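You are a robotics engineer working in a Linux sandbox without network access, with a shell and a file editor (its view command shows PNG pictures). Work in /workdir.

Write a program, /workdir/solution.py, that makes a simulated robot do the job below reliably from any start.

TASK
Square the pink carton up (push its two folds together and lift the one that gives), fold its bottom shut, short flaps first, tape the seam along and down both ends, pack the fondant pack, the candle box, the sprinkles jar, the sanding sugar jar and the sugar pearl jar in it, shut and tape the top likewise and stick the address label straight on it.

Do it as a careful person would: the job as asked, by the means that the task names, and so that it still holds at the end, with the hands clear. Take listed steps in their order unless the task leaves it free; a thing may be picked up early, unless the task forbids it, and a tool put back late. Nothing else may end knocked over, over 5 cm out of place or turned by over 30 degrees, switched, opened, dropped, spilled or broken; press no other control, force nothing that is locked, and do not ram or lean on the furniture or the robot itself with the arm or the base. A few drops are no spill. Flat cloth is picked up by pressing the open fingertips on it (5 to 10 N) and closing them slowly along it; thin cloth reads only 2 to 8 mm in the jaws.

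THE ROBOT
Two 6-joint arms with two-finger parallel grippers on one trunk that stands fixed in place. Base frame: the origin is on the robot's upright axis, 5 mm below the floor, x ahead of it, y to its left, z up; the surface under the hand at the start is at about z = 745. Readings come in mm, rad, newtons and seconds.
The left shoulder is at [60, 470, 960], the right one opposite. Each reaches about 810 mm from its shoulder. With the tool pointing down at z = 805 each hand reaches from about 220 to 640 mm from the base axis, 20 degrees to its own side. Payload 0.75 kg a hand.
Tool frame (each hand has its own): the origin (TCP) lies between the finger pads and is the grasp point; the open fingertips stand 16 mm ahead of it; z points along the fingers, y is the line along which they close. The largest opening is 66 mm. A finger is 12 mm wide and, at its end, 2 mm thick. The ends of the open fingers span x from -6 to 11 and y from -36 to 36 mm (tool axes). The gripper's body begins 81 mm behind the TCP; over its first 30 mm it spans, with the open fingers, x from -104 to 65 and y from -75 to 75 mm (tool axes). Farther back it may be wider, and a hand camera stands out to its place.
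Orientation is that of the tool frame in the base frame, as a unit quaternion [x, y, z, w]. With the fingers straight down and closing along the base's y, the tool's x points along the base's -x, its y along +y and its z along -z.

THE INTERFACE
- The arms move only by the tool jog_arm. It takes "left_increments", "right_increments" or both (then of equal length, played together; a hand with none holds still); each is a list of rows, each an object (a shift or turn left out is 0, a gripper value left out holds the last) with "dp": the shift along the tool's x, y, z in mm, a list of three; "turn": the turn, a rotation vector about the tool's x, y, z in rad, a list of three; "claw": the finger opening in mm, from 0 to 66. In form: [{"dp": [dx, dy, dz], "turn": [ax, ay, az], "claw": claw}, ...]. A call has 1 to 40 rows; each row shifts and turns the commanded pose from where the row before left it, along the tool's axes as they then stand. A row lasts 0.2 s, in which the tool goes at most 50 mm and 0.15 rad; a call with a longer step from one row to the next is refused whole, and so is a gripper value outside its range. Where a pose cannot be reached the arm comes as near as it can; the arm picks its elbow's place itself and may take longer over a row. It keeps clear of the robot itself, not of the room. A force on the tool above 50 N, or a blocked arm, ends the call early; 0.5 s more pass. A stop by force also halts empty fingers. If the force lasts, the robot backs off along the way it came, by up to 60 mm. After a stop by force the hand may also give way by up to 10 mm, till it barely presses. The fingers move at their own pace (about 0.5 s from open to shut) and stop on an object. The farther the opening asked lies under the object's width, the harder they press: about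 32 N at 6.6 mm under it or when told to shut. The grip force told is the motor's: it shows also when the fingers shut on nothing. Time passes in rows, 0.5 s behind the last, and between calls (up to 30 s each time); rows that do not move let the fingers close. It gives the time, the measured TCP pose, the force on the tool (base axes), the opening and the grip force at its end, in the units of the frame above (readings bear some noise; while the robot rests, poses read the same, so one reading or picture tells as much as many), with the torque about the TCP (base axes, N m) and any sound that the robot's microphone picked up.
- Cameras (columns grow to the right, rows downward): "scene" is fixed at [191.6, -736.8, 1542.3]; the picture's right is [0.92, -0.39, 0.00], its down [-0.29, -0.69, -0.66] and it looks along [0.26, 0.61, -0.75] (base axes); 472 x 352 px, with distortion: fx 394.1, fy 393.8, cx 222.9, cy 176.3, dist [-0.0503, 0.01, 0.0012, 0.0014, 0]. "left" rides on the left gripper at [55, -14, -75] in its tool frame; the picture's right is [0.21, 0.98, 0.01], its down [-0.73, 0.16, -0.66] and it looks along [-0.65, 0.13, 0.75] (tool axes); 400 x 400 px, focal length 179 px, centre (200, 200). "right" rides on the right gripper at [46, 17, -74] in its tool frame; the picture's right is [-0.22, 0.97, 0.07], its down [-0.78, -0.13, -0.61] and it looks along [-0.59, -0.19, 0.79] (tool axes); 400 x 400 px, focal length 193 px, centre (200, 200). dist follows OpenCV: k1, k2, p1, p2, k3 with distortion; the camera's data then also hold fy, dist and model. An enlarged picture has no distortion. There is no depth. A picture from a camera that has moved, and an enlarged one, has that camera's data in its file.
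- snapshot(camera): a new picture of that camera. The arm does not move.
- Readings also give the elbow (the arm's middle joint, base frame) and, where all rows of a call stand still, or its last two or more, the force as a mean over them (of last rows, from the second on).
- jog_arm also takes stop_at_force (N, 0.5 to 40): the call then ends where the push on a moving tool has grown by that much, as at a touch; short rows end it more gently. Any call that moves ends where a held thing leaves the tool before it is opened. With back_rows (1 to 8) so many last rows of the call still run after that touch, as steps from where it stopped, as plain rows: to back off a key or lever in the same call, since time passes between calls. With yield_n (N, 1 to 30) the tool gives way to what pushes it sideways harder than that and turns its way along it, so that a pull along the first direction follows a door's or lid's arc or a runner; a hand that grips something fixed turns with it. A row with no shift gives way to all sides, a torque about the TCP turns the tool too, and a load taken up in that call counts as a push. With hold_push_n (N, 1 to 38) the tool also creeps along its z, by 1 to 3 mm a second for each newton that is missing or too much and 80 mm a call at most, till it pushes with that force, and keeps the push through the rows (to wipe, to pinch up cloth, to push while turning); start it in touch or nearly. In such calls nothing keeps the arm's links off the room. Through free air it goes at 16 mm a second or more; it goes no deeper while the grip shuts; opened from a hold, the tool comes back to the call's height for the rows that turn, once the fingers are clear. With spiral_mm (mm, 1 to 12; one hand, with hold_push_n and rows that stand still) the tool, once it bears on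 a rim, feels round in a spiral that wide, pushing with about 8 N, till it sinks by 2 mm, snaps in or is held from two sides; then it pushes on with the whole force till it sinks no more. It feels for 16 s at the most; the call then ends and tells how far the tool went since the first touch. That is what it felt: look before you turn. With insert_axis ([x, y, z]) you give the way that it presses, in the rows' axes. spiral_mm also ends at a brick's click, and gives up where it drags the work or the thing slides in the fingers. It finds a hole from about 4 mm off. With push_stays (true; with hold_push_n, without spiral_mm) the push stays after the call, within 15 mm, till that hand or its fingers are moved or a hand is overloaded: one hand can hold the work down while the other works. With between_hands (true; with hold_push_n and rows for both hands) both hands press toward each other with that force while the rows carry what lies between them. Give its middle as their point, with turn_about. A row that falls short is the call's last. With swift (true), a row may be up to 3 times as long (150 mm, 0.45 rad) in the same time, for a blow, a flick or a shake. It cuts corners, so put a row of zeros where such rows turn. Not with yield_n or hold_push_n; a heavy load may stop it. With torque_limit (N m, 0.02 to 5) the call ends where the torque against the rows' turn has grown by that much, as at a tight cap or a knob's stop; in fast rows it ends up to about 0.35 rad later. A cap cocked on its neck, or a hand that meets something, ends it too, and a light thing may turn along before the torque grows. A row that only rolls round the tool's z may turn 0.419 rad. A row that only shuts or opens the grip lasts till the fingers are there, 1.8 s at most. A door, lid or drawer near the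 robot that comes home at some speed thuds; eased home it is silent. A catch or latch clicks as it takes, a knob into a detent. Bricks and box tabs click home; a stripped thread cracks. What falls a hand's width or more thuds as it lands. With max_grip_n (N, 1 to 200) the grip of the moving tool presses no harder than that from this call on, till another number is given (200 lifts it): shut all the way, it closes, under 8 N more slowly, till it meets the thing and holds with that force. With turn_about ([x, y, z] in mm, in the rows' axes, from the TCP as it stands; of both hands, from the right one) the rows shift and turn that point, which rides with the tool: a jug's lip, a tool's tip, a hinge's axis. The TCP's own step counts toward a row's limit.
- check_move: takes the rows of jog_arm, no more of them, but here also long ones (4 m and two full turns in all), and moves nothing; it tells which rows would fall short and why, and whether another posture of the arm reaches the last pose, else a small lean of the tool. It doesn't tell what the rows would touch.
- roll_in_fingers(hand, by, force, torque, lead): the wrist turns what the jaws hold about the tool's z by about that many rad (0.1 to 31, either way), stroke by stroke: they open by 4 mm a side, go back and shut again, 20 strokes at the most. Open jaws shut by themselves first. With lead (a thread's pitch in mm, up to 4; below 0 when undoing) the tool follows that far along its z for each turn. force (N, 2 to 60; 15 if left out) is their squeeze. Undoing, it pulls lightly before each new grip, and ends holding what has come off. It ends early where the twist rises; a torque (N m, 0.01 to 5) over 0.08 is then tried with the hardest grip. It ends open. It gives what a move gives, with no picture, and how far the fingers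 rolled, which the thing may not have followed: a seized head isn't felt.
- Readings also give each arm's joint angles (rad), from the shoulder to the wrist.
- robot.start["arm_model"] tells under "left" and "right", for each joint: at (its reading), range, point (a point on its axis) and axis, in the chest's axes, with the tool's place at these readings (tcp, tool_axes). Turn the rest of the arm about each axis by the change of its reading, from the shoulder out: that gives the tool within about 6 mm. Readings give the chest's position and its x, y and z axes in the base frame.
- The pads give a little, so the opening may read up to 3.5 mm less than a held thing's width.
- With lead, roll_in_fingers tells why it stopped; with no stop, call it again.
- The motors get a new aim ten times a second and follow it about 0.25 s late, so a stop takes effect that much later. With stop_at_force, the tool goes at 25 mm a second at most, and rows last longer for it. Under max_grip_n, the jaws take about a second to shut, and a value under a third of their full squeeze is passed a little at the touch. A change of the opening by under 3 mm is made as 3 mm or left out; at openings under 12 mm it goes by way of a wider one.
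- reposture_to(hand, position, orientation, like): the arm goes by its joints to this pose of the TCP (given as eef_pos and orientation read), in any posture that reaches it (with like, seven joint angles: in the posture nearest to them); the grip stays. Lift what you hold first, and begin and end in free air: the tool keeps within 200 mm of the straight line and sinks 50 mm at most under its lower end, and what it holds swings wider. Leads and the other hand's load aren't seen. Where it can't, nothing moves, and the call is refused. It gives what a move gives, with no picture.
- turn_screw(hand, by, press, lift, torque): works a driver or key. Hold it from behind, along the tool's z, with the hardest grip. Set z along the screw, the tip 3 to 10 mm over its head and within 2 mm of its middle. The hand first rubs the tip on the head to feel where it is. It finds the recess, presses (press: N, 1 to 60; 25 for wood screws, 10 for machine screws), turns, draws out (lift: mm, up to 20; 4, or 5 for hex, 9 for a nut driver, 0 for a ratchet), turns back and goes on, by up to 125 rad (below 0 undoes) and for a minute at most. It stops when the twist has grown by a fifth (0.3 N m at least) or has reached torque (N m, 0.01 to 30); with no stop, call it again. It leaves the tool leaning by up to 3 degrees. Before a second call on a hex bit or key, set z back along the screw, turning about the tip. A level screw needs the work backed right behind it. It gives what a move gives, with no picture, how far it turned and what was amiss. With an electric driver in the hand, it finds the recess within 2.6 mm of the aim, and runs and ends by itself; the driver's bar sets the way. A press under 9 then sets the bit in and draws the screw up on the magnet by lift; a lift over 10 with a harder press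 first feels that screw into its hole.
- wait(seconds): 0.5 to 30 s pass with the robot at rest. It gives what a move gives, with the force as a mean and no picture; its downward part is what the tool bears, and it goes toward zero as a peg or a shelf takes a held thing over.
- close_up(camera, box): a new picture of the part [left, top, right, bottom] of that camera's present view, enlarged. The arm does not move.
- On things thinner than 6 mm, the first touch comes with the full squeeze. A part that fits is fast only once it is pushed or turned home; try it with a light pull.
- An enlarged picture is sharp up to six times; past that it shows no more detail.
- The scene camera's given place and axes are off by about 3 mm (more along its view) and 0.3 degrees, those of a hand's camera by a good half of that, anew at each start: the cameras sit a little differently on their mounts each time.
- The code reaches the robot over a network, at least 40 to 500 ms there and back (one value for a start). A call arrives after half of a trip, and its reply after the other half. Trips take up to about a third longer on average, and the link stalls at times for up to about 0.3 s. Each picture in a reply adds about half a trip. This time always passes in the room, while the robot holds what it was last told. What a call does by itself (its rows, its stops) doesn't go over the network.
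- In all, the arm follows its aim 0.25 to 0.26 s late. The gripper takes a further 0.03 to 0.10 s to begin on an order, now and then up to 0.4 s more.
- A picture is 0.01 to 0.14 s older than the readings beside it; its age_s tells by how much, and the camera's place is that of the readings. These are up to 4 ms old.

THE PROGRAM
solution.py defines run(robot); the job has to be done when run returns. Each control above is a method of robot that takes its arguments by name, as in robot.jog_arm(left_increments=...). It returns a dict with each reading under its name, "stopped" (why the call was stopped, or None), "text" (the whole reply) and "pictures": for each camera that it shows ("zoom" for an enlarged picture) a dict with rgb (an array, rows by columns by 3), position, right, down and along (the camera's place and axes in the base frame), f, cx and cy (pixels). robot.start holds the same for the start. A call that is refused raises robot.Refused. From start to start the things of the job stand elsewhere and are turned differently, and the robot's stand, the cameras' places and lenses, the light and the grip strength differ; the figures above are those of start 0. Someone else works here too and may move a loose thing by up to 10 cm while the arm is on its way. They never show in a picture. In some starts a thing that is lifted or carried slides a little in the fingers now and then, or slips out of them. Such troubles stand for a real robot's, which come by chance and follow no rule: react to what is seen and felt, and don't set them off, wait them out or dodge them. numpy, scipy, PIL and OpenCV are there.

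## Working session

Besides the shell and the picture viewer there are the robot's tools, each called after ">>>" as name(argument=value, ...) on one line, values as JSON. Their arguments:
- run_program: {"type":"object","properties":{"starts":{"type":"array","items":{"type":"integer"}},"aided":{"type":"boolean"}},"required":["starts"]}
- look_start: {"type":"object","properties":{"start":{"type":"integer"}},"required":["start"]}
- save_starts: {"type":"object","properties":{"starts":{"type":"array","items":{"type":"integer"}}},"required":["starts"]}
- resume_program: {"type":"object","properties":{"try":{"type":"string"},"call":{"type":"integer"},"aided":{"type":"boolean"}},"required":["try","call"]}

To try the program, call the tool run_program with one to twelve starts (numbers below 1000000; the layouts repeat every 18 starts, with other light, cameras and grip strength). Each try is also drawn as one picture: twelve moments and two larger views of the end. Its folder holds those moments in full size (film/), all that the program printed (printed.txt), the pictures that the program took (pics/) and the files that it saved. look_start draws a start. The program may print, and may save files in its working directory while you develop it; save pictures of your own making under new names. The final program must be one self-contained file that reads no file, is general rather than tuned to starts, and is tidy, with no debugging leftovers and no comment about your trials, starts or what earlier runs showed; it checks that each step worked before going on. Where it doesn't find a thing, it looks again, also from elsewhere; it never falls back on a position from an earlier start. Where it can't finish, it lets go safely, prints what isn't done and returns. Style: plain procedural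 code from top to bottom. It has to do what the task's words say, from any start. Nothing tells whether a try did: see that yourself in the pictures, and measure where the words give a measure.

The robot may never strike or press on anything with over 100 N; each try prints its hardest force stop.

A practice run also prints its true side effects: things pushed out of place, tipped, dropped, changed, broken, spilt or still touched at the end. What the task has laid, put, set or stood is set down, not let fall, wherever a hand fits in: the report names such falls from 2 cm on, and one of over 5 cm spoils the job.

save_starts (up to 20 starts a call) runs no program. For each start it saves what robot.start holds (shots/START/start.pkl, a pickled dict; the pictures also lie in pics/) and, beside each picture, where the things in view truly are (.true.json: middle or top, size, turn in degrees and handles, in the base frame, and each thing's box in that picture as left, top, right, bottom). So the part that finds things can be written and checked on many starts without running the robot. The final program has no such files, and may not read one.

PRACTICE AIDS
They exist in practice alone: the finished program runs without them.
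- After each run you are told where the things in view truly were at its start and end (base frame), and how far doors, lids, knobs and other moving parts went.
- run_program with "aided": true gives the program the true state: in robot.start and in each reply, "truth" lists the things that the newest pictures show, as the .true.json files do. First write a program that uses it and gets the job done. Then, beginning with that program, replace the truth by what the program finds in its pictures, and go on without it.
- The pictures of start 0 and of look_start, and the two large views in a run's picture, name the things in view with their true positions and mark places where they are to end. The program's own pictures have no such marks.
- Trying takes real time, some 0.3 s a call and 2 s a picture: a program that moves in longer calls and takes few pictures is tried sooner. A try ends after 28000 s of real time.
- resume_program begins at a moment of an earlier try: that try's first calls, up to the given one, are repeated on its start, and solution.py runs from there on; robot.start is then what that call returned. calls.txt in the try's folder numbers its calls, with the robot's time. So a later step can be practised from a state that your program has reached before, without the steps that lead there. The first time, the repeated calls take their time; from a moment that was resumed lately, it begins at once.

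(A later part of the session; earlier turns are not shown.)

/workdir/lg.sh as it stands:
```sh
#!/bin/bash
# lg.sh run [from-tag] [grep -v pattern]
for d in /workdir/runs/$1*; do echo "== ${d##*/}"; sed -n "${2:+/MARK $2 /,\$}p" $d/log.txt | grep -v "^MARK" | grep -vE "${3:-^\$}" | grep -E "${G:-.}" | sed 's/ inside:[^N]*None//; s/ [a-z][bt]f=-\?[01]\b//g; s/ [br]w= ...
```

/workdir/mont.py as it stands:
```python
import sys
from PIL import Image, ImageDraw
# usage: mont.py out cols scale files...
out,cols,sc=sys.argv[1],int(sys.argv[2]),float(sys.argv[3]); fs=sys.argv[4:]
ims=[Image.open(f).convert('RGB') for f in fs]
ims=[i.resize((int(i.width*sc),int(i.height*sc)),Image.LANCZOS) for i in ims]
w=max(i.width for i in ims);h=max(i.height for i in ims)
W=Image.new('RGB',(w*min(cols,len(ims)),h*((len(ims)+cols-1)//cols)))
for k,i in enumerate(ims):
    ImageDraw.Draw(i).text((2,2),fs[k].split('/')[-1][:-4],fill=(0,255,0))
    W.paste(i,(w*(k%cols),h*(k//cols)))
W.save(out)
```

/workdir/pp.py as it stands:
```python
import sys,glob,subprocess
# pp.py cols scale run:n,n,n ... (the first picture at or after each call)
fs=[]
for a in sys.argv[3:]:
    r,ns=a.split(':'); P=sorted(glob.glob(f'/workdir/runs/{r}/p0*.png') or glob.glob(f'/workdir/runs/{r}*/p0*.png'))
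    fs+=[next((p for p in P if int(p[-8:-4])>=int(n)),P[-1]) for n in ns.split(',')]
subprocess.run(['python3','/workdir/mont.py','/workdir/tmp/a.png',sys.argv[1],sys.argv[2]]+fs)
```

```bash
cd /workdir && cat src/carton.py src/flaps.py
```

```text
# ---------------------------------------------------------------- seeing the carton

FLAPS = ("near", "left", "far", "right")


def tube_faces(folds, corner=90, open_below=True):
    """The carton about its middle: x along the seam, z along the tube; the upper flaps are folded in as given."""
    side = 76.7 * heading(corner)
    corners = [vec(-111.7, 0, 0) - side, vec(-111.7, 0, 0) + side, vec(111.7, 0, 0) + side, vec(111.7, 0, 0) - side]
    faces = [] if open_below else [corners - 49 * UP]
    for i, fold in enumerate(folds):
        p, q, hinge = corners[i], corners[(i + 1) % 4], (48, 52)[i % 2] * UP
        along = unit(q - p)
        ray, low = 74 * spin(along, fold) @ UP, hinge + (73 if open_below else 1) * UP
        faces += [(p - low, q - low, q + hinge, p + hinge),
                  hinge + np.array([p + 4 * along, q - 4 * along, q - 4 * along + ray, p + 4 * along + ray])]
    return np.array(faces)


def lying_faces(x, y, yaw, corner):
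    """The carton lying on a long wall, whose middle is at x, y."""
    faces = tube_faces((0, 0, 0, 0), corner) + 78.2 * heading(corner)
    return faces @ np.array([heading(yaw), UP, heading(yaw + 90)]) + (x, y, S["table"])


def standing_faces(x, y, yaw, corner, *folds):
    return tube_faces(folds, corner, S["height"] > 150) @ spin(UP, yaw).T + (x, y, S["table"] + S["height"] - 50.5)


def match_carton(shape, first, spread):
    """Fit shape(numbers) to the pink in new pictures. Gives the numbers, and whether they fit well."""
    views, first, spread = [snap(camera) for camera in HANDS + ("scene",)], np.array(first, float), np.array(spread, float)
    maps = [pink(view, 0.05) for view in views]
    gains = [np.nan_to_num(shown - 0.4) / (covered(view, shape(*first)).sum() + 3000) for view, shown in zip(views, maps)]

    def overlap(numbers):
        faces = shape(*numbers)
        return sum(gain[covered(view, faces) > 0].sum() for view, gain in zip(views, gains))

    def scene(numbers):
        faces = shape(*numbers)
        return [(view, faces) for view in views]

    nudges = np.pad(lattice((-1, 1, 3), (-1, 1, 3), (-0.6, 0.6, 3)), ((0, 0), (0, len(first) - 3)))
    for steps in ((20, 12, 8, 5), (80, 50, 35, 20, 20, 12, 12, 8, 5)):
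        numbers = first
        for step in steps:
            numbers = max(numbers + step * nudges, key=overlap)
        for fold in np.eye(len(first))[4:]:
            numbers = numbers + fold * max(range(-130, 91, 10), key=lambda by: overlap(numbers + by * fold) - abs(by) / 8000 - (abs(numbers @ fold + by) > 95))
        numbers, doubt, agree = fit(scene, numbers, spread, maps, (8, 6, 4, 3, 2))
        inside, around = agreement(views, maps, shape(*numbers))
        carton_log(shape, numbers, views, inside, around, agree)
        if inside > 0.45 and around < 0.1:
            return numbers, True
    return numbers, False


def stand_back(hands=HANDS):
    """Take the hands up and aside, to where their cameras see the work place."""
    places = {"left": vec(330, 290 if S["carton blocks"] else 130, 290), "right": vec(260, -380, 300)}
    travel(**{hand: onto(hand, looking(places[hand] + S["table"] * UP, S["work"] + vec(0, -30, 60), 0)) for hand in hands})


def see_flat_carton():
    S["flat"], found = match_carton(lambda *numbers: flat_faces(*numbers, S["table"]), S["flat"], (12, 12, 5))
    if not found:
        raise Failed("the flat carton is not to be seen")


def carton_box():
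    """The middle between the upper hinges of the standing carton, the way along its seam and the way to the left."""
    x, y, yaw = S["standing"][:3]
    return vec(x, y, S["table"] + S["height"]), heading(yaw), heading(yaw + 90)


def locate_carton():
    S["standing"], found = match_carton(standing_faces, np.r_[S["standing"][:3], 90, S["folds"]], (12, 12, 5, 3, 5, 5, 5, 5))
    if not found:
        raise Failed("the carton does not stand as it should")
    return carton_box()


def see_carton():
    top = carton_box()[0]
    travel(right=onto("right", looking(top + (-90, -60, 225), top, 0)))
    return locate_carton()


# ---------------------------------------------------------------- the flaps

def flap_hinge(box, flap):
    """The way out of the carton at an upper flap, the way along its hinge, the hinge's middle and its length."""
    C, a, m = box
    return {"near": (-a, m, C - 111.5 * a - 3.5 * UP, 146), "far": (a, m, C + 111.5 * a - 3.5 * UP, 146),
            "left": (m, a, C + 76.5 * m, 220), "right": (-m, a, C - 76.5 * m, 220)}[flap]


def on_flap(box, flap, angle, radius, R, along=0.0, face=1, press=0.0, claw=0, finger=0):
    """A way point with the fingertips on a flap that is folded in by `angle`, on its outer (1) or inner (-1) face.

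    `along` is the place along the hinge, ahead or to the left; `finger` picks one fingertip of an open hand."""
    out, side, hinge, _ = flap_hinge(box, flap)
    s, c = np.sin(np.radians(angle)), np.cos(np.radians(angle))
    normal = face * (c * out + s * UP)
    tip = hinge + along * side + radius * (c * UP - s * out) + 3 * normal
    return way(tip - R @ vec(0, finger * (claw / 2 + 1), TIP), R, claw, -press * normal)


def raised(point, by):
    return dict(point, p=point["p"] + (by * UP if np.isscalar(by) else by), push=None)


def pushing(point, push):
    return dict(point, push=np.r_[push, 0, 0, 0])


def slant(direction, pitch):
    return unit(direction) * np.cos(np.radians(pitch)) - UP * np.sin(np.radians(pitch))


def hooked(direction):
    """Tool axes that slant down in that direction with one finger above the other, so that its pad faces downward."""
    return aim(slant(direction, 48), x=np.cross(UP, direction))


def set_carton(within=9, aside=0):
    """Draw the standing carton by its right flap to the work place, or so far to the right of it."""
    goal = S["work"] - (0, aside, 0)
    for attempt in range(6):
        box = C, a, m = see_carton()
        shift_by, turn_by = (goal - C) * (1, 1, 0), wrap(S["yaw"] - bearing(a))
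        if max(np.linalg.norm(shift_by), 2.6 * abs(turn_by)) < within + 1.5 * attempt:
            return box
        fold, swing = min(S["standing"][7], 0), []
        p = C - 76.5 * m + 55 * spin(a, -fold) @ UP
        for t in np.linspace(0, 1, 6):
            Q = spin(UP, turn_by * t)
            swing.append(way(C + shift_by * t + Q @ (p - C), Q @ spin(a, -fold) @ aim((0.3 * (Q @ a)[0] + fold / 80) * a - UP, x=-a)))
        before, after = [raised(point, -65 * point["R"][:, 2]) for point in (swing[0], swing[-1])]
        travel(right=onto("right", dict(before, claw=60), *swing))
        move(right=[swing[0], way(claw=0), way()] + swing + [way(), way(claw=40), way(), after], speed=80, turn=0.08)
        stand_back(["right"])
        S["standing"][:3] = *goal[:2], S["yaw"]
    raise Failed("the carton could not be set in its place")


def splay(flap):
    """Bend an upper flap outward with one hand, while the other one holds the carton by a short flap."""
    box = C, a, m = carton_box()
    hand, other = HANDS if flap in ("left", "near") else HANDS[::-1]
    held, most = "far" if flap == "near" else "near", 100 if flap in HANDS else 85
    out, _, _, length = flap_hinge(box, flap)
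    R = {"left": aim(0.4 * a - m - UP, x=-UP), "right": aim(0.6 * m - UP, x=-UP)}
    arc = [on_flap(box, flap, angle, radius, R[hand], -50 * (flap in HANDS), -1, press) for angle, radius, press in
           ((25, 70, 0), (10, 55, 0), (-0.3 * most, 48, 2), (-0.6 * most, 48, 3), (-0.8 * most, 48, 4), (-most, 48, 5), (-0.5 * most, 52, 0))]
    angle = S["standing"][4 + FLAPS.index(held)]
    if angle > -15:
        grip = on_flap(box, held, angle, 48, aim(-0.8 * SIDE[other] * m - UP, x=-SIDE[other] * m), 15 * SIDE[other], 0, 0, 40)
        off = raised(grip, -70 * grip["R"][:, 2])
    else:
        grip, off = on_flap(box, held, angle, 14, R[other], face=-1), on_flap(box, held, 15, 70, R[other])
    travel(**{hand: [onto(hand, raised(arc[0], 45), *arc), arc[0]], other: [onto(other, raised(off, 30), grip), off]})
    move(**{other: [grip, way(claw=0), way()]}, speed=80)
    move(**{hand: arc[1:-1], other: [pushing(way(), -press * out * length / 220) for press in (3.5, 3.5, 2.5, 1.5)]}, speed=70)
    rep(); peek(C, 240)
    move(**{hand: [arc[-1], raised(arc[-1], 70)], other: [way(), way(claw=off["claw"]), off, raised(off, 30)]}, speed=100)
    S["folds"][FLAPS.index(flap)] = -0.5 * most
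    stand_back()


def open_top():
    """Bend all four upper flaps outward till they stay clear of the gripper."""
    for _ in range(10):
        set_carton()
        upright = [flap for flap in ("left", "right", "near", "far") if S["standing"][4 + FLAPS.index(flap)] > -30]
        if not upright:
            return
        splay(upright[0])
    raise Failed("the top flaps do not stay open")


def erect():
    """Stand the long top flaps up again."""
    box = C, a, m = set_carton(12)
    arcs = {}
    for hand in HANDS:
        R = aim(-SIDE[hand] * m - 0.45 * UP, x=-UP)
        arcs[hand] = [on_flap(box, hand, angle, radius, R, press=press, claw=50) for angle, radius, press in
                      ((-75, 100, 0), (-55, 55, 1), (-25, 55, 3), (6, 55, 4), (-40, 60, 0))]
    travel(**{hand: [onto(hand, raised(arc[0], 90), *arc), arc[0]] for hand, arc in arcs.items()})
    move(**{hand: arc[1:] + [raised(arc[-1], 130)] for hand, arc in arcs.items()}, speed=70)
    S["folds"][[1, 3]] = -20
    stand_back()


def fold_far_flap():
    """Hold the carton by its near flap, draw the far one in, and take that end's edge between the right fingers."""
    box = C, a, m = S["box"] = set_carton(9 if S["height"] > 150 else 16)
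    start, R = min(S["standing"][4], S["standing"][6], 0) - 5, aim(-0.8 * m - UP, x=-m)
    gather = ((start - 20, 65 - start / 2, 0), (start, 58, 0.5), (0, 55, 1))
    hold = [on_flap(box, "near", angle, radius, R, 15, 1, press, 50, 1) for angle, radius, press in gather] + [on_flap(box, "near", 3, 55, R, 15)]
    pull = [on_flap(box, "far", angle, radius, aim(np.interp(angle, (-40, 75), (0.5, 0)) * m - UP, x=m), -8, 1, press, 50, 1)
            for angle, radius, press in gather + ((25, 58, 2), (50, 58, 3), (80, 54, 4), (110, 50, 4))]
    travel(left=[onto("left", raised(hold[0], 50), *hold), hold[0]], right=[onto("right", raised(pull[0], 50), *pull), pull[0]])
    move(left=hold[1:] + [way()] * 3, right=pull[1:3], speed=60)
    move(left=[pushing(hold[-1], press * a) for press in (2, 2.5, 1.5, 0)], right=pull[3:], speed=60)
    tips(); peek(C, 240)
    move(right=[raised(pull[-1], 80), astride(12, 66, 56), astride(14, 0, 56)], speed=80)
    if S["height"] > 150:
        move(right=[astride(16, -30, 60, 4), astride(8, -30, 19, 4)] + [astride(8, -30, 19, 4)] * 10, speed=60)
        tips(); peek(C, 240)
        move(right=astride(13, -30, 30, 4))
    else:
        move(right=[astride(16, -20, 60, 12), astride(20, -20, 48, 12)], speed=60)
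    tips(); peek(C, 240); mark('far')
    travel(left=[way(claw=40), way(), way(hold[-1]["p"] - 60 * R[:, 2])])


def astride(inside, height, claw, press=0):
    """A way point with one of the right fingers outside the far wall and the other over the far flap."""
    C, a, m = S["box"]
    return way(C + (111.5 - inside) * a + (height + TIP - 3.5) * UP, aim(-UP, x=m), claw, -press * UP)


def fork(angle, radius, along, ahead, down, roll=0, claw=66):
    """A way point with one of the left fingers on the near flap and the other one outside the left flap."""
    a = S["box"][1]
    R = spin(slant(a, 24), roll) @ aim(slant(a, 24), x=-UP)
    return pushing(on_flap(S["box"], "near", angle, radius, R, along, claw=claw, finger=-1), ahead * a - down * UP)


def rolled_fork():
    """Way points that fold the left flap halfway with the outer finger, so that it keeps the far flap down."""
    return [fork(95, 47, along, 0, 10, roll, claw) for along, roll, claw in ((14, 0, 66), (30, 15, 66), (30, 50, 66), (30, 80, 54), (30, 90, 42))]


def fold_near_flap():
    """Push the near flap in. The far one cannot be creased far in over the goods, so there it is held down."""
    push = [fork(*step) for step in ((-25, 65, 36, 0, 0), (0, 62, 36, 1, 0), (25, 62, 30, 3, 1), (50, 62, 20, 3, 2), (75, 56, 14, 1.5, 4), (94, 48, 12, 1, 14))]
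    travel(left=[onto("left", raised(push[0], 60), *push), push[0]])
    move(left=push[1:], speed=60)
    if S["height"] < 150:
        move(left=rolled_fork(), speed=40)
    tips(); peek(S["box"][0], 240); mark('fork')
    move(right=[astride(16, -20, 60), astride(16, 10, 60), astride(16, 90, 60)], speed=80)


def fold_right_flap():
    """Fold the right flap over the short ones, and draw the left hand out as it comes down.

    The upper finger ends on the flap and the lower one at the wall, where it keeps the carton from sliding."""
    box = C, a, m = S["box"]
    arc = [on_flap(box, "right", angle, radius, hooked(m), -62, 1, press, 66, 1) for angle, radius, press in
           ((-35, 65, 0), (0, 58, 2), (25, 58, 4), (50, 56, 5), (65, 50, 6), (75, 47, 8), (90, 45, 11))]
    travel(right=[onto("right", raised(arc[0], 70), *arc), arc[0]])
    move(right=arc[1:-2], speed=60)
    rep(); peek(C, 240); mark('right')
    if S["height"] < 150:
        move(left=rolled_fork()[::-1], speed=40)
        rep(); peek(C, 240)
    p = aimed("left")[0]
    move(left=[way(p + 3 * UP - 15 * a, claw=66), way(p - 50 * a + 10 * UP), way(p - 75 * a + 28 * UP)], right=arc[-2:], speed=60)
    travel(left=way(aimed("left")[0] + 60 * UP + 40 * m))
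    S["folds"] = vec(90, 0, 90, 90)
    mark('out')


def fold_left_flap():
    box = C, a, m = locate_carton()
    if S["standing"][[4, 6]].min() < 55:
        raise Failed("the short flaps did not stay under the long ones")
    start = S["standing"][5]
    fold = [on_flap(box, "left", angle, 58, hooked(spin(UP, -40) @ a), -80, 1, press) for angle, press in
            zip(np.r_[start - 35, np.linspace(start, 90, 5)], (0, 1, 3, 4, 5, 8))]
    travel(left=[onto("left", raised(fold[0], 70), *fold), fold[0]])
    move(left=fold[1:], speed=60)
    rep('crease')


def hold_seam(beyond):
    """Set the left finger so far beyond the seam that its pad holds both long flaps; the right hand holds them meanwhile."""
    S["folds"] = vec(90, 90, 90, 50)
    box = C, a, m = see_carton()
    both = [on_flap(box, "right", angle, 46, aim(-UP, x=-a), 10, 1, press, 66, -1) for angle, press in ((15, 0), (45, 2), (70, 5), (90, 14))]
    travel(right=[onto("right", raised(both[0], 70), *both), both[0]])
    move(right=both[1:], speed=60)
    S["folds"][:] = 90
    box = C, a, m = locate_carton()
    hold = on_flap(box, "left", 90, 76.5 + beyond, hooked(spin(UP, -40) @ a), -88, 1, 12, 66, 1)
    travel(left=[way(), way(aimed("left")[0] + 35 * UP - 5 * a), raised(hold, 60 * UP - 14 * a), raised(hold, 20 * UP - 10 * a)], speed=80)
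    travel(left=raised(hold, 10), speed=40)
    move(left=[raised(hold, 0), hold, hold], speed=40)
    rep('hold'); peek(C, 240)
    travel(right=[way(), raised(both[-1], 100)])


def shut_end():
    """Fold the upper flaps, the short ones first, and leave the left hand on the left one."""
    fold_far_flap()
    fold_near_flap()
    fold_right_flap()
    fold_left_flap()
    travel(right=[way()] + [way(aimed("right")[0] + up * UP - back * S["box"][2]) for up, back in ((30, 30), (90, 120))])


def hold_shut():
    """Get both long flaps under the left finger."""
    beyond = 7
    for _ in range(4):
        hold_seam(beyond)
        see_carton()
        left, right = S["standing"][[5, 7]]
        if min(left, right) > 70:
            return stand_back(["right"])
        beyond += 4 * np.sign(left - right)
        lift_left_hand()
        S["folds"] = vec(90, 50, 90, 50)
        fold_left_flap()
    raise Failed("the long flaps could not be held shut")


def lift_left_hand():
    p, (_, a, m) = aimed("left")[0], carton_box()
    travel(left=[way(), way(p + 25 * UP - 25 * a), way(p + 110 * UP - 40 * a + 60 * m)])
```

```bash
cd /workdir && W=220 ./lg.sh 131_start10 erect | head -24; W=220 ./lg.sh 131_start5 erect | head -34; sed -n 1,400p src/base.py
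```

```text
== 131_start10
[570] carton [359 -175 -11 92 -52 -20 -50 -10] err [-0.1 0.4 0.3] 88 in 0.79 out 0.02 [91 53 70]
[570] TRUE fbf=90 rbf=90 btf=-20 ftf=-10 ltf=-49 rtf=-50 carton:[347 -252 793] y169 t90
 tips l[-107 20 47] F[4 -5 0] r[60 -8 -15] F[-6 -2 17]
[574] TRUE fbf=90 lbf=90 btf=-20 ftf=-10 ltf=104 lw=88 carton:[347 -250 793] y168 t90
 tips l[-107 20 47] F[6 -6 0] r[119 0 -13] F[4 2 20]
[577] TRUE fbf=90 lbf=90 btf=-20 ftf=-10 ltf=104 lw=88 carton:[349 -249 793] y168 t90
 [581] left hand out of reach, approached as far as the arm can: row 14 (row 14: the arm would meet the robot's body; short by 4.0 mm and 0.087 rad)
RETRY shut_end Stopped('a hand was out of reach')
[582] TRUE lbf=90 rbf=90 btf=-33 ftf=-10 ltf=104 rtf=89 lw=88 carton:[341 -237 793] y164 t90
[583] restate left [0 0 0 0 0 0] [0 0 2 0 -2 5]
[584] restate right [0 0 0 0 0 0] [0 0 0 0 0 0]
[592] carton [355 -163 -16 92 19 -30 47 -9] err [-0.7 -0.3 0.2] 88 in 0.73 out 0.02 [76 71 55]
[592] TRUE fbf=90 rbf=90 btf=-33 ftf=-10 ltf=62 rtf=50 lw=88 carton:[337 -237 793] y164 t90
 tips l[-113 15 49] F[7 -6 -2] r[58 -7 -16] F[-6 -2 15]
[596] TRUE fbf=90 lbf=90 btf=-33 ftf=-10 ltf=104 rtf=50 lw=88 carton:[338 -237 793] y164 t90
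 tips l[-113 15 49] F[5 -6 -2] r[121 -0 -13] F[4 2 20]
[599] TRUE bbf=90 fbf=90 lbf=90 btf=-33 ftf=-10 ltf=104 rtf=50 lw=88 carton:[341 -237 793] y164 t90
 [603] left hand out of reach, approached as far as the arm can: row 16 (row 16: the arm would meet the robot's body; short by 2.0 mm and 0.07 rad)
RETRY shut_end Stopped('a hand was out of reach')
[604] TRUE fbf=90 lbf=90 rbf=90 btf=-33 ftf=-10 ltf=104 rtf=90 lw=88 carton:[335 -227 793] y161 t90
[605] restate left [0 0 0 0 0 0] [0 1 -1 0 1 2]
[606] restate right [0 0 0 0 0 0] [0 0 0 0 0 0]
END tshut Stopped('a hand was out of reach') [('shut_end', 1440), ('fold_near_flap', 1383), ('move', 296)]
== 131_start5
[549] carton [418 -175 -15 90 -53 -17 -49 -0] err [0.2 -0.6 0.4] 90 in 0.77 out 0.02 [52 77 93]
[549] TRUE fbf=90 rbf=90 btf=-19 ftf=-9 ltf=-48 rtf=-52 carton:[404 -251 794] y165 t90
 tips l[-108 18 47] F[6 -5 1] r[60 -7 -14] F[-7 -4 18]
[553] TRUE fbf=90 lbf=90 btf=-19 ftf=-9 ltf=104 lw=90 carton:[405 -246 794] y165 t90
 tips l[-106 19 47] F[6 -6 1] r[118 2 -13] F[5 3 23]
[556] TRUE fbf=90 lbf=90 btf=-19 ftf=-9 ltf=104 rtf=-2 lw=90 carton:[409 -244 794] y166 t90
 tips l[-68 21 -2] F[-3 5 14] r[114 8 -13] F[2 3 21]
[561] TRUE lbf=90 rbf=90 btf=-32 ftf=-9 ltf=104 rtf=90 lw=90 carton:[402 -230 794] y160 t90
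[564] | l p[371 -122 864] e[13 5 1] F[0 6 14] w39.8 | r p[343 -227 854] e[3 -2 0] F[-5 -14 11] w65.0
[565] TRUE bbf=90 fbf=90 rbf=90 btf=-32 ftf=6 ltf=62 rtf=90 carton:[415 -217 794] y157 t90
[566] | l p[375 -98 844] e[21 10 1] F[0 15 16] w66.0 | r p[342 -225 854] e[2 0 0] F[-3 -9 5] w65.8
[567] TRUE bbf=90 fbf=90 rbf=90 btf=-32 ftf=6 ltf=62 rtf=103 carton:[414 -216 794] y156 t90
[572] carton [433 -140 -25 89 -9 -29 30 2] err [-1.3 -1.2 0.3] 90 in 0.74 out 0.04 [25 20 32]
[572] TRUE fbf=90 btf=-32 ftf=-9 ltf=62 rtf=56 lw=90 carton:[407 -210 794] y154 t90
RETRY shut_end Failed('the short flaps did not stay under the long ones')
[573] TRUE fbf=90 btf=-32 ftf=-9 ltf=62 rtf=56 lw=90 carton:[407 -210 794] y154 t90
[574] restate left [0 0 0 0 0 0] [0 -7 -2 -5 0 0]
[575] restate right [0 0 0 0 0 0] [0 -3 0 6 0 -4]
[583] carton [434 -134 -27 91 21 -25 90 -6] err [-0.5 4 -1.1] 90 in 0.71 out 0.01 [39 60 46]
[583] TRUE fbf=90 rbf=90 btf=-32 ftf=-9 ltf=62 rtf=56 lw=90 carton:[407 -210 794] y154 t90
[588] restate right [1 9 -38 -3 6 9] [1 -3 -19 0 2 6]
[591] carton [419 -157 -18 91 30 -23 90 -10] err [0 4.5 -0.7] 90 in 0.73 out 0.01 [41 68 56]
[591] TRUE bbf=90 fbf=90 rbf=90 btf=-32 ftf=-9 ltf=62 rtf=56 lw=90 carton:[403 -238 794] y163 t90
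 tips l[-110 15 48] F[12 -9 -3] r[62 -7 -16] F[-5 -1 11]
[595] TRUE bbf=90 fbf=90 lbf=90 btf=-32 ftf=-9 ltf=103 rtf=56 lw=90 carton:[408 -240 794] y163 t90
 tips l[-110 15 48] F[12 -9 -2] r[124 -2 -15] F[3 0 16]
[598] TRUE bbf=90 fbf=90 lbf=90 btf=-32 ftf=-9 ltf=104 rtf=56 lw=90 carton:[411 -241 794] y162 t90
 tips l[-72 16 -2] F[-2 2 12] r[124 -2 -14] F[-1 -3 16]
[603] TRUE bbf=90 lbf=90 rbf=90 btf=-36 ftf=-9 ltf=104 rtf=91 lw=90 carton:[409 -237 794] y161 t90
[606] | l p[386 -95 864] e[25 12 1] F[3 5 12] w40.5 | r p[344 -206 859] e[5 -3 5] F[-10 -18 21] w65.5
[607] TRUE bbf=90 fbf=90 lbf=90 rbf=90 btf=-36 ftf=10 ltf=62 rtf=91 carton:[419 -210 794] y150 t90
[608] | l p[371 -85 850] e[13 2 7] F[0 9 16] w66.0 | r p[340 -203 851] e[1 -1 -3] F[-3 -6 3] w65.8
[609] TRUE bbf=90 fbf=90 lbf=90 rbf=90 btf=-36 ftf=10 ltf=62 rtf=104 carton:[416 -207 794] y148 t90
import re

import cv2
import numpy as np
from scipy.optimize import least_squares
from scipy.spatial.transform import Rotation

HANDS = ("left", "right")
SIDE = {"left": 1.0, "right": -1.0}
UP = np.array([0.0, 0.0, 1.0])
TIP = 16.0              # the fingertips stand this far ahead of the TCP

S = {}                  # what is known so far: the robot, its last reading, the commanded poses, the things


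class Failed(Exception):
    """A step did not work and could not be put right."""


class Stopped(Failed):
    """The robot ended a move early."""


# ---------------------------------------------------------------- geometry

def vec(*v):
    return np.array(v, float)


def unit(v):
    return np.asarray(v, float) / np.linalg.norm(v)


def heading(deg):
    return vec(np.cos(np.radians(deg)), np.sin(np.radians(deg)), 0)


def bearing(v):
    return np.degrees(np.arctan2(v[1], v[0]))


def wrap(deg, period=360.0):
    return (deg + period / 2) % period - period / 2


def spin(axis, deg):
    return Rotation.from_rotvec(unit(axis) * np.radians(deg)).as_matrix()


def rotvec(R):
    return Rotation.from_matrix(R).as_rotvec()


def rotmat(v):
    return Rotation.from_rotvec(v).as_matrix()


def aim(z, y=None, x=None):
    """Tool axes with the fingers along z, and the tool's y or x as near as can be to the one given."""
    z = unit(z)
    y = unit(np.cross(z, x)) if y is None else unit(y - z * np.dot(y, z))
    return np.column_stack([np.cross(y, z), y, z])


# ---------------------------------------------------------------- the arms

UPPER_ARM, FOREARM, HAND = 305.85, 300.0, 199.7
ELBOW_SET = np.arctan2(59.55, 300.0)
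LOW = vec(-3.054, -1.815, 0.035, -3.054, -1.832, -3.054)
HIGH = vec(3.054, 1.221, 3.106, 3.054, 2.199, 3.054)
STIFFNESS = vec(50, 230, 230, 65, 45, 10)       # of the joints, N m for each radian
FRICTION = vec(4, 12, 12, 4, 3, 8) / 1000       # so many radians a joint stays behind its motor's aim
SAG = vec(15, 30, 35, 60, 60, 60) / 1000        # and at most so many it gives way under the weight
LONGEST_LEAD = 75.0     # the robot drops a command that lies farther than this from the tool
STATE = ("aim", "lead", "push", "sense")
MIRROR = np.diag([1.0, -1.0, 1.0])
TOOL_AT_ZERO = np.array([[0.0, 0, 1], [0, 1, 0], [-1, 0, 0]])


def about(i, rad):
    c, s = np.cos(rad), np.sin(rad)
    R = np.eye(3)
    j, k = (i + 1) % 3, (i + 2) % 3
    R[j, j], R[j, k], R[k, j], R[k, k] = c, -s, s, c
    return R


def arm_points(hand, q):
    """Elbow, wrist, TCP and tool axes at the six joint angles q."""
    R = about(2, q[0]) @ about(1, q[1])
    elbow = vec(60, -470, 960) + R @ vec(59.55, 0, 300)
    R = R @ about(1, q[2] - np.pi / 2)
    wrist = elbow + FOREARM * R[:, 0]
    R = R @ about(0, q[3]) @ about(1, q[4]) @ about(0, q[5])
    M = MIRROR if hand == "left" else np.eye(3)
    return *(np.array([elbow, wrist, wrist + HAND * R[:, 0]]) @ M + S["base"][hand]), M @ R @ TOOL_AT_ZERO @ M


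def joints_for(hand, p, R, near):
    """The joint angles nearest to `near` for a pose, whatever their range; None beyond the arm's length."""
    p = p - S["base"][hand]
    if hand == "left":
        p, R = MIRROR @ p, MIRROR @ R @ MIRROR
    w = p - HAND * R[:, 2] - vec(60, -470, 960)
    out, far = np.hypot(w[0], w[1]), np.linalg.norm(w)
    if not 120 < far < UPPER_ARM + FOREARM - 1:
        return None
    lift = np.arccos((UPPER_ARM ** 2 + far ** 2 - FOREARM ** 2) / (2 * UPPER_ARM * far))
    bend = np.arccos((far ** 2 - UPPER_ARM ** 2 - FOREARM ** 2) / (2 * UPPER_ARM * FOREARM))
    q = [np.arctan2(w[1], w[0]), np.arctan2(out, w[2]) - lift - ELBOW_SET, bend + ELBOW_SET]
    W = (about(2, q[0]) @ about(1, q[1] + q[2] - np.pi / 2)).T @ R @ TOOL_AT_ZERO.T
    ways = []
    for s in (1, -1):
        way = vec(*q, np.arctan2(s * W[1, 0], -s * W[2, 0]), s * np.arccos(np.clip(W[0, 0], -1, 1)),
                  np.arctan2(s * W[0, 1], s * W[0, 2]))
        ways.append(near + wrap(way - near, 2 * np.pi))
    return min(ways, key=lambda way: np.abs(way - near).sum())


def joint_room(q):
    return -1.0 if q is None else min((q - LOW).min(), (HIGH - q).min())


def jacobian(hand, q):
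    """Metres and radians at the TCP for each radian of each joint."""
    p, R = arm_points(hand, q)[2:]
    columns = []
    for nudge in 1e-5 * np.eye(6):
        p1, R1 = arm_points(hand, q + nudge)[2:]
        columns.append(np.r_[(p1 - p) / 1000, rotvec(R1 @ R.T)] / 1e-5)
    return np.column_stack(columns)


def read_pose(hand):
    r = S["reading"]
    return r[hand + "_eef_pos"] + S["base"][hand], Rotation.from_quat(r[hand + "_orientation"]).as_matrix()


def joints(hand):
    """The true joint angles: those read, put right by the offsets found in the calibration."""
    q = np.delete(np.array(S["reading"][hand + "_joint angles"], float), 2)
    finer = joints_for(hand, *read_pose(hand), q)
    return (q if finer is None or np.abs(finer - q).max() > 0.03 else finer) + S["offset"][hand]


def pose(hand):
    return arm_points(hand, joints(hand))[2:]


def force(hand):
    return np.array(S["reading"][hand + "_wrist_force"], float)


def moment(hand):
    return np.array(S["reading"][hand + "_moment"], float)


def opening(hand):
    return S["reading"][hand + "_gripper_width"]


def aimed(hand):
    return arm_points(hand, S["aim"][hand])[2:]


def way(p=None, R=None, claw=None, push=None, q=None):
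    """A way point: reached along a line, or with all joints turning evenly if they are given.

    `push` is the force that the hand is to press with there, with or without a torque about the TCP."""
    return dict(p=p, R=R, claw=claw, push=None if push is None else np.r_[push, 0, 0, 0][:6], q=q)


def within_reach(hand, p, R):
    """A place for the TCP, drawn in if it lies just beyond the stretched arm."""
    wrist = p - HAND * R[:, 2] - vec(60, 470 * SIDE[hand], 960) - S["base"][hand]
    return p - np.clip(np.linalg.norm(wrist) - 600, 0, 25) * unit(wrist)


def lowest(hand, q):
    return hand_points(*arm_points(hand, q)[2:], 66)[:, 2].min()


def leg(hand, q0, point, speed, turn, rows=None):
    """The joint angles from q0 to a way point, one row apart; on a way by the joints the hand is kept from dipping."""
    p0, R0 = arm_points(hand, q0)[2:]
    if point["q"] is not None:
        change = point["q"] - q0
        rates = [jacobian(hand, q0 + t * change) @ change for t in np.linspace(0, 1, 5)]
        need = max(max(np.linalg.norm(r[:3]) * 5000 / speed, np.linalg.norm(r[3:]) / turn) for r in rates)
        rows = rows or int(max(need, np.abs(change).max() / 0.2)) + 1
        steps, floor = [q0 + change * k / rows for k in range(1, rows + 1)], min(lowest(hand, q0), lowest(hand, point["q"]))
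        for q in steps:
            p = arm_points(hand, q)[2]
            q[1] -= max(floor - 3 - lowest(hand, q), 0) / np.hypot(p[0] - 60, p[1] - 470 * SIDE[hand])
        return steps
    shift = np.zeros(3) if point["p"] is None else point["p"] - p0
    twist = np.zeros(3) if point["R"] is None else rotvec(R0.T @ point["R"])
    rows = rows or int(max(np.linalg.norm(shift) * 5 / speed, np.linalg.norm(twist) / turn)) + 1
    out = [q0]
    for k in range(1, rows + 1):
        R = R0 @ rotmat(twist * k / rows)
        out.append(joints_for(hand, within_reach(hand, p0 + shift * k / rows, R), R, out[-1]))
        if joint_room(out[-1]) < 0:
            raise Failed(f"the {hand} arm does not reach {np.round(p0 + shift * k / rows)}")
    return out[1:]


def ordered(hand, q, lead):
    """The pose to command so that the motors aim `lead` beyond the true joint angles q."""
    return arm_points(hand, np.clip(q + lead - S["offset"][hand], LOW + 0.01, HIGH - 0.01))[2:]


def lead_for(hand, q, push):
    """How far the motors must aim beyond the joint angles q for the hand to press with that force and torque."""
    J = jacobian(hand, q)
    lead = J.T @ push / STIFFNESS
    return lead / max(1.0, 1000 * np.linalg.norm(J[:3] @ lead) / (0.7 * LONGEST_LEAD))


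def strain(hand):
    return np.linalg.norm(S["command"][hand][0] - read_pose(hand)[0])


def state_of(hand):
    return np.array([S[key][hand] for key in STATE])


def plan_rows(paths, speed, turn):
    """For each hand its rows, the hands in time with each other.

    A row holds the joint angles, the motors' lead, the part of it that is a push, the way that each joint last
    turned (its friction acts against that), and the opening."""
    plan = {hand: [(state_of(hand), None)] for hand in paths}
    for i in range(max(len(path) for path in paths.values())):
        points = {hand: path[min(i, len(path) - 1)] for hand, path in paths.items()}
        rows = max(len(leg(hand, plan[hand][-1][0][0], point, speed, turn)) for hand, point in points.items())
        for hand, point in points.items():
            q0, _, push0, sense = plan[hand][-1][0]
            steps = leg(hand, q0, point, speed, turn, rows)
            push1 = 0 if point["push"] is None else lead_for(hand, steps[-1], point["push"])
            for k, (before, q) in enumerate(zip([q0] + steps, steps)):
                sense = np.clip(sense + (q - before) / 0.003, -1, 1)
                push = push0 + (push1 - push0) * (k + 1) / rows
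                plan[hand].append((np.array([q, S["trim"][hand] + FRICTION * sense + push, push, sense]), point["claw"]))
    return {hand: rows[1:] for hand, rows in plan.items()}


def short_rows(plan):
    """The same plan, with rows that are too long for the robot split up."""
    fine, last = {hand: [] for hand in plan}, {hand: state_of(hand) for hand in plan}
    for rows in zip(*plan.values()):
        parts = 1
        for hand, (state, _) in zip(plan, rows):
            (p0, R0), (p1, R1) = ordered(hand, *last[hand][:2]), ordered(hand, *state[:2])
            parts = max(parts, 1 + int(max(np.linalg.norm(p1 - p0) / 45, np.linalg.norm(rotvec(R0.T @ R1)) / 0.135,
                                           np.abs(state[0] - last[hand][0]).max() / 0.25)))
        for hand, (state, claw) in zip(plan, rows):
            fine[hand] += [(last[hand] + (state - last[hand]) * (k + 1) / parts, claw) for k in range(parts)]
            last[hand] = state
    return fine


def play(plan, options):
    """Send planned rows to the robot. Gives why they were stopped, or None, and the commanded poses on the way."""
    orders, passed = {}, {}
    for hand, rows in plan.items():
        passed[hand] = [S["command"][hand]] + [ordered(hand, *state[:2]) for state, _ in rows]
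        orders[hand + "_increments"] = [
            {"dp": (R0.T @ (p1 - p0)).tolist(), "turn": rotvec(R0.T @ R1).tolist(),
             **({} if claw is None else {"claw": float(claw)})}
            for (p0, R0), (p1, R1), (_, claw) in zip(passed[hand], passed[hand][1:], rows)]
    S["reading"] = S["robot"].jog_arm(**orders, **options)
    S["heard"] += S["reading"].get("heard") or ""
    return S["reading"]["stopped"] or ("out of reach" if "out of reach" in S["reading"]["text"] else None), passed


def move(left=None, right=None, speed=150, turn=0.12, **options):
    """Take the hands through way points. The move goes on when something that lay between the fingers leaves them."""
    paths = {hand: [path] if isinstance(path, dict) else path for hand, path in zip(HANDS, (left, right)) if path}
    plan, restarts, S["heard"] = plan_rows(paths, speed, turn), 0, ""
    while any(plan.values()):
        plan = short_rows(plan)
        part = {hand: rows[:40] for hand, rows in plan.items()}
        stopped, passed = play(part, options)
        if stopped and "left the tool" in stopped and restarts < 12:
            restarts += 1
            row = re.search(r"row (\d+)", stopped)
            count = len(next(iter(plan.values())))
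            done = min(int(row[1]) if row else 40, 40, count - 1)
            plan = {hand: plan.get(hand, [(state_of(hand), None)] * count)[done:] for hand in HANDS}
            for hand in HANDS:
                take_stock(hand)
        elif stopped:
            for hand in part if "row's line" in stopped else HANDS:
                take_stock(hand, passed[hand] if "row's line" in stopped else None)
            raise Stopped("a hand was " + stopped)
        else:
            for hand, rows in part.items():
                S["command"][hand] = passed[hand][-1]
                for key, value in zip(STATE, rows[-1][0]):
                    S[key][hand] = value
            plan = {hand: rows[40:] for hand, rows in plan.items()}
            for hand in HANDS if max(map(strain, HANDS)) > LONGEST_LEAD else ():
                take_stock(hand)


def press_on(hand, path, **options):
    """A move that may well be stopped by what the hand meets."""
    try:
        move(**{hand: path}, **options)
    except Stopped:
        restate(hand)


def travel(left=None, right=None, speed=200, turn=0.12):
    """Move through free air, and learn from where the hands come to rest how much the joints sag there."""
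    move(left, right, speed, turn)
    for hand, path in zip(HANDS, (left, right)):
        if path and (np.abs(S["aim"][hand] + S["lead"][hand] - joints(hand)) > SAG + vec(0, 0.025, 0, 0, 0, 0)).any():
            restate(hand)
        if path:
            short = S["aim"][hand] - joints(hand)
            S["trim"][hand] = np.clip(S["trim"][hand] + 0.8 * short, -SAG, SAG)
            S["aim"][hand], S["lead"][hand] = joints(hand), S["lead"][hand] + short


def restate(hand):
    """Give the robot the commanded pose outright: rows only add to it, and it is changed unasked near the robot."""
    p, R = S["command"][hand]
    before = S["aim"][hand] + S["lead"][hand] - joints(hand)
    try:
        S["reading"] = S["robot"].reposture_to(hand=hand, position=(p - S["base"][hand]).tolist(), like=list(S["reading"][hand + "_joint angles"]),
                                               orientation=Rotation.from_matrix(R).as_quat().tolist())
    except S["robot"].Refused as e:
        log('refused', e)
    log(f"[{S['robot'].n}] restate", hand, (1000 * before).astype(int), (1000 * (S["aim"][hand] + S["lead"][hand] - joints(hand))).astype(int))


def take_stock(hand, line=None):
    """Note where a stop has left the commanded pose: on the rows' line as far as the tool got, or else at the tool."""
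    p, R = read_pose(hand)
    places = [] if line else [(p, R)]
    for (p0, R0), (p1, R1) in zip(line, line[1:]) if line else []:
        t = np.clip(np.dot(p - p0, p1 - p0) / max(np.dot(p1 - p0, p1 - p0), 1e-9), 0, 1)
        places.append((p0 + t * (p1 - p0), R0 @ rotmat(t * rotvec(R0.T @ R1))))
    S["command"][hand] = min(places, key=lambda place: np.linalg.norm(place[0] - p))
    q = joints_for(hand, *S["command"][hand], joints(hand) - S["offset"][hand])
    S["aim"][hand] = joints(hand)
    S["lead"][hand] = np.zeros(6) if q is None else q + S["offset"][hand] - joints(hand)
    S["push"][hand], S["sense"][hand] = np.zeros(6), np.zeros(6)


def course(hand, *path):
    """The joint angles all along a path, begun with the wrist bent its usual way."""
    steps = [joints_for(hand, within_reach(hand, path[0]["p"], path[0]["R"]), path[0]["R"], vec(0, 0, 1.5, 0, 1.5, 0))]
    if steps[0] is not None and steps[0][4] < 0:
        steps[0] = wrap(steps[0] * vec(1, 1, 1, 1, -1, 1) + np.pi * vec(0, 0, 0, 1, 0, 1), 2 * np.pi)
    if joint_room(steps[0]) < 0:
        raise Failed(f"the {hand} arm does not reach {np.round(path[0]['p'])}")
    for point in path[1:]:
        steps += leg(hand, steps[-1], point, 150, 0.12)
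    return np.array(steps)


def posture(hand, *path):
    return course(hand, *path)[0]


def onto(hand, *path):
    """A way point that takes the arm by its joints to the beginning of a path."""
    return way(q=posture(hand, *path), claw=path[0]["claw"])


def begin(robot):
    S.update(robot=robot, reading=robot.start, held=None, command={}, base={hand: np.zeros(3) for hand in HANDS})
    for key in STATE + ("trim", "offset"):
        S[key] = {hand: np.zeros(6) for hand in HANDS}
    for hand in HANDS:
        take_stock(hand)
        restate(hand)
```

```bash
cd /workdir && for s in 1 2 8 15; do W=150 ./lg.sh 131_start$s erect | head -15 | grep -v "^\[[0-9]*\] carton" | sed 's/ .bf=90//g; s/ lw=..//'| tail -9; done; python3 pp.py 4 0.8 131_start5:556,561,565,567 131_start8:592,597,601,603
```

```text
 tips l[-110 18 47] F[11 -10 -1] r[119 2 -16] F[8 5 19]
[549] TRUE btf=-12 ftf=-13 ltf=108 carton:[397 -240 786] y164 t90
 tips l[-55 37 2] F[-10 13 16] r[121 -0 -16] F[2 -3 16]
[554] TRUE btf=43 ftf=-13 ltf=108 rtf=85 carton:[400 -244 786] y166 t90
[557] | l p[366 -119 860] e[10 2 0] F[0 1 14] w40.2 | r p[340 -218 852] e[2 1 1] F[-5 -5 9] w65.9
[558] TRUE btf=50 ftf=64 ltf=88 rtf=90 carton:[400 -245 786] y165 t90
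[559] | l p[366 -95 835] e[14 7 -5] F[0 13 12] w65.1 | r p[340 -217 851] e[2 1 0] F[-3 -3 7] w65.9
[560] TRUE btf=6 ftf=65 ltf=88 rtf=104 carton:[400 -245 786] y165 t90
[565] TRUE btf=6 ftf=90 ltf=90 rtf=90 carton:[399 -245 786] y166 t90
 tips l[-109 17 42] F[14 -11 -0] r[117 -1 -17] F[5 3 18]
[805] TRUE btf=-9 ftf=-16 ltf=108 carton:[401 -248 792] y162 t90
 tips l[-55 42 2] F[-16 22 19] r[118 -4 -17] F[-0 -4 18]
[810] TRUE btf=43 ftf=-16 ltf=108 rtf=87 carton:[401 -248 792] y162 t90
[813] | l p[379 -120 868] e[12 7 2] F[-2 13 16] w40.7 | r p[349 -221 858] e[3 3 1] F[0 0 7] w66.0
[814] TRUE btf=50 ftf=61 ltf=88 rtf=90 carton:[401 -248 792] y162 t90
[815] | l p[377 -98 842] e[13 9 -3] F[-1 14 13] w65.1 | r p[349 -221 857] e[3 3 0] F[1 0 6] w66.0
[816] TRUE btf=7 ftf=62 ltf=88 rtf=104 carton:[401 -248 792] y162 t90
[821] TRUE btf=7 ftf=90 ltf=90 rtf=90 carton:[401 -248 792] y162 t90
 tips l[-105 22 45] F[5 -3 0] r[120 2 -13] F[5 2 24]
[592] TRUE btf=-10 ftf=-15 ltf=103 carton:[404 -246 795] y162 t90
 tips l[-55 37 6] F[-15 22 21] r[123 -0 -13] F[3 -3 22]
[597] TRUE btf=41 ftf=-15 ltf=103 rtf=88 carton:[408 -250 795] y163 t90
[600] | l p[371 -123 869] e[10 1 4] F[0 4 15] w41.4 | r p[342 -220 860] e[1 1 4] F[0 -1 8] w65.9
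[601] TRUE btf=50 ftf=62 ltf=89 rtf=89 carton:[408 -251 795] y164 t90
[602] | l p[377 -94 842] e[19 10 -3] F[1 12 13] w65.1 | r p[342 -220 858] e[1 1 2] F[0 0 5] w65.9
[603] TRUE btf=7 ftf=63 ltf=89 rtf=103 carton:[408 -251 795] y164 t90
[608] TRUE btf=6 ftf=90 ltf=90 rtf=90 carton:[407 -250 795] y164 t90
 tips l[-107 19 48] F[1 1 0] r[117 1 -16] F[5 2 20]
[545] TRUE btf=-9 ftf=-15 ltf=106 carton:[407 -243 785] y163 t90
 tips l[-57 38 1] F[-14 19 18] r[121 -1 -16] F[2 -2 17]
[550] TRUE btf=40 ftf=-15 ltf=106 rtf=88 carton:[410 -247 785] y164 t90
[553] | l p[375 -116 858] e[13 5 0] F[1 1 12] w41.4 | r p[347 -217 857] e[4 1 8] F[-12 -18 26] w66.0
[554] TRUE btf=48 ftf=57 ltf=88 rtf=90 carton:[414 -247 785] y165 t90
[555] | l p[377 -91 833] e[19 10 -5] F[2 11 11] w65.5 | r p[348 -216 856] e[5 2 7] F[-10 -12 19] w66.0
[556] TRUE btf=6 ftf=58 ltf=88 rtf=104 carton:[416 -245 785] y165 t90
[561] TRUE btf=6 ftf=90 ltf=90 rtf=90 carton:[414 -243 785] y168 t90
```

View /workdir/tmp/a.png

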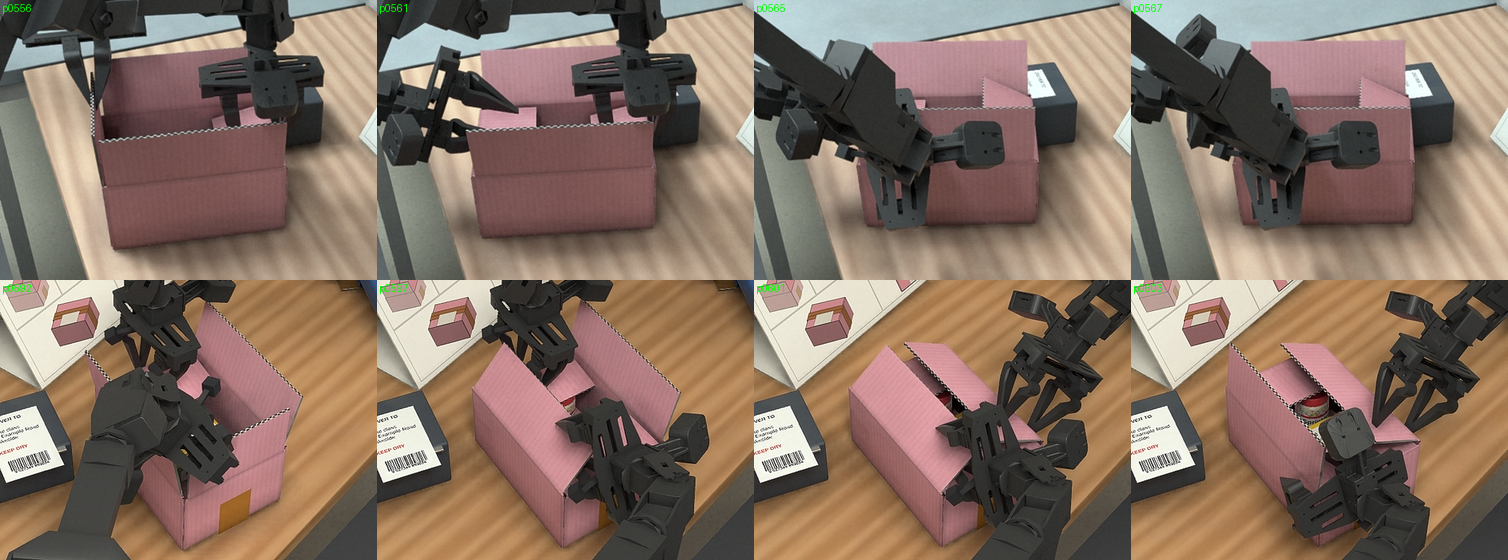

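```bash
cd /workdir && python3 -W ignore dry.py 10; W=200 ./lg.sh 131_start16 bshut | sed 's/ .tf=-*[0-9]//g; s/ lw=..//' | grep -v "^tw\|roller" | head -22; W=200 ./lg.sh 131_start16 bshut | grep roller | sed -n '1~5p' | head -8
```

```text
10 WORK [ 355. -165.  744.] -10.5
HIT btape:hold_seam l carton | 10 0
HIT splay:splay l q5 | 10 -1
HIT tshut:fold_near_flap l platform | 10 -13
HIT tshut:fold_right_flap l platform | 10 -20
HIT ttape:hold_seam l carton | 10 0
HIT ttape:hold_seam l platform | 10 -3
HIT ttape:roll l platform | 10 -3
HIT ttape:roll r platform | 10 -1
HIT ttape:roll_tape l platform | 10 -3
HIT ttape:lift_left_hand l platform | 10 -3
HIT label:stick_label l platform | 10 -8
== 131_start16
[162] carton [417 -146 2 87 89 89 85 53] err [0.9 -0.4 -0.6] 87 in 0.91 out 0.03 [21 83 70]
[162] TRUE bbf=90 fbf=53 lbf=90 rbf=90 carton:[418 -222 874] y2 t90
[167] carton [417 -144 3 86 90 81 85 87] err [0.9 1 0.8] 88 in 0.95 out 0.03 [18 11 60]
[167] TRUE bbf=90 fbf=90 lbf=90 rbf=90 carton:[419 -221 874] y2 t90
[170] hold | l p[301 -132 913] e[0 1 -1] F[-1 0 17] w65.9 | r p[427 -141 940] e[0 1 -1] F[1 0 26] w65.5
[171] TRUE bbf=90 fbf=90 lbf=90 rbf=90 carton:[419 -217 874] y2 t90
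[176] carton [416 -143 2 88 90 86 85 85] err [-0.3 -0.9 -0.1] 88 in 0.91 out 0.00 [26 80 67]
[176] TRUE bbf=88 fbf=90 lbf=90 rbf=90 carton:[419 -218 874] y2 t90
[178] restate right [-15 -14 6 14 -3 -13] [-3 -11 -1 6 -3 0]
swing 153.81367309445235 [50 -50 -15]
[181] seen gun [443 -567 -52] err [0.6 0.3 0.8] sc 0.69 [0.1 0.2] gun 0.83 0.00
[183] gun | r p[470 -600 768] e[0 2 -1] F[1 -1 4] w21.8
[186] held gun [3.2 1.5 -1.8] err [6.2 3.1 -8.5] 27
 [187] heard: thud | stopped in row 3 (right hand): the held thing left the tool; the commanded pose is now the measured one
[190] TRUE bbf=87 fbf=90 lbf=90 rbf=90 carton:[414 -223 874] y0 t90
[212] TRUE bbf=87 fbf=90 lbf=90 rbf=90 carton:[426 -216 874] y1 t90
[213] held gun [-8.3 -0.2 17.1] err [-33.9 -13.7 191.4] 2
[215] TRUE bbf=87 fbf=90 lbf=90 rbf=90 carton:[426 -216 874] y1 t90
[219] TRUE bbf=90 fbf=53 lbf=90 rbf=90 carton:[395 -208 874] y-3 t90
[222] TRUE bbf=90 fbf=53 lbf=90 rbf=90 carton:[395 -207 874] y-3 t90
[244] TRUE bbf=90 fbf=53 lbf=90 rbf=90 carton:[394 -208 874] y-3 t90
Mz -0.06 moved [-2 -4] roller [145 -113.3 -10.3] in hand [55 -8 -114] [-0.6 -23.6 1.9] lean -7.8 skew 2.4 cant 1.2
Mz -0.10 moved [8 3] roller [133 -122.9 -10.3] in hand [86 51 -112] [-4.4 -22.6 -22.3] lean -7.8 skew 1.4 cant 1.2
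Mz -0.08 moved [8 3] roller [132.9 -122.9 -10.3] in hand [95 94 -117] [-6.2 -22.7 -47.5] lean -7.8 skew 1.5 cant 1.2
Mz -0.05 moved [-17 12] roller [166.1 -121.5 -10.4] in hand [-236 138 -72] [-1.3 -3.4 66 ] lean -7.7 skew 4.8 cant 1.2
Mz 0.11 moved [-17 11] roller [12.2 -193.1 236.4] in hand [-66 142 -123] [19 -164.3 -27 ] lean -103.8 skew -20.7 cant -16.1
Mz -0.02 moved [-17 11] roller [166.6 -120.8 -10.4] in hand [-89 329 -69] [-0.8 -3.9 8.5] lean -7.7 skew 4.8 cant 1.2
```

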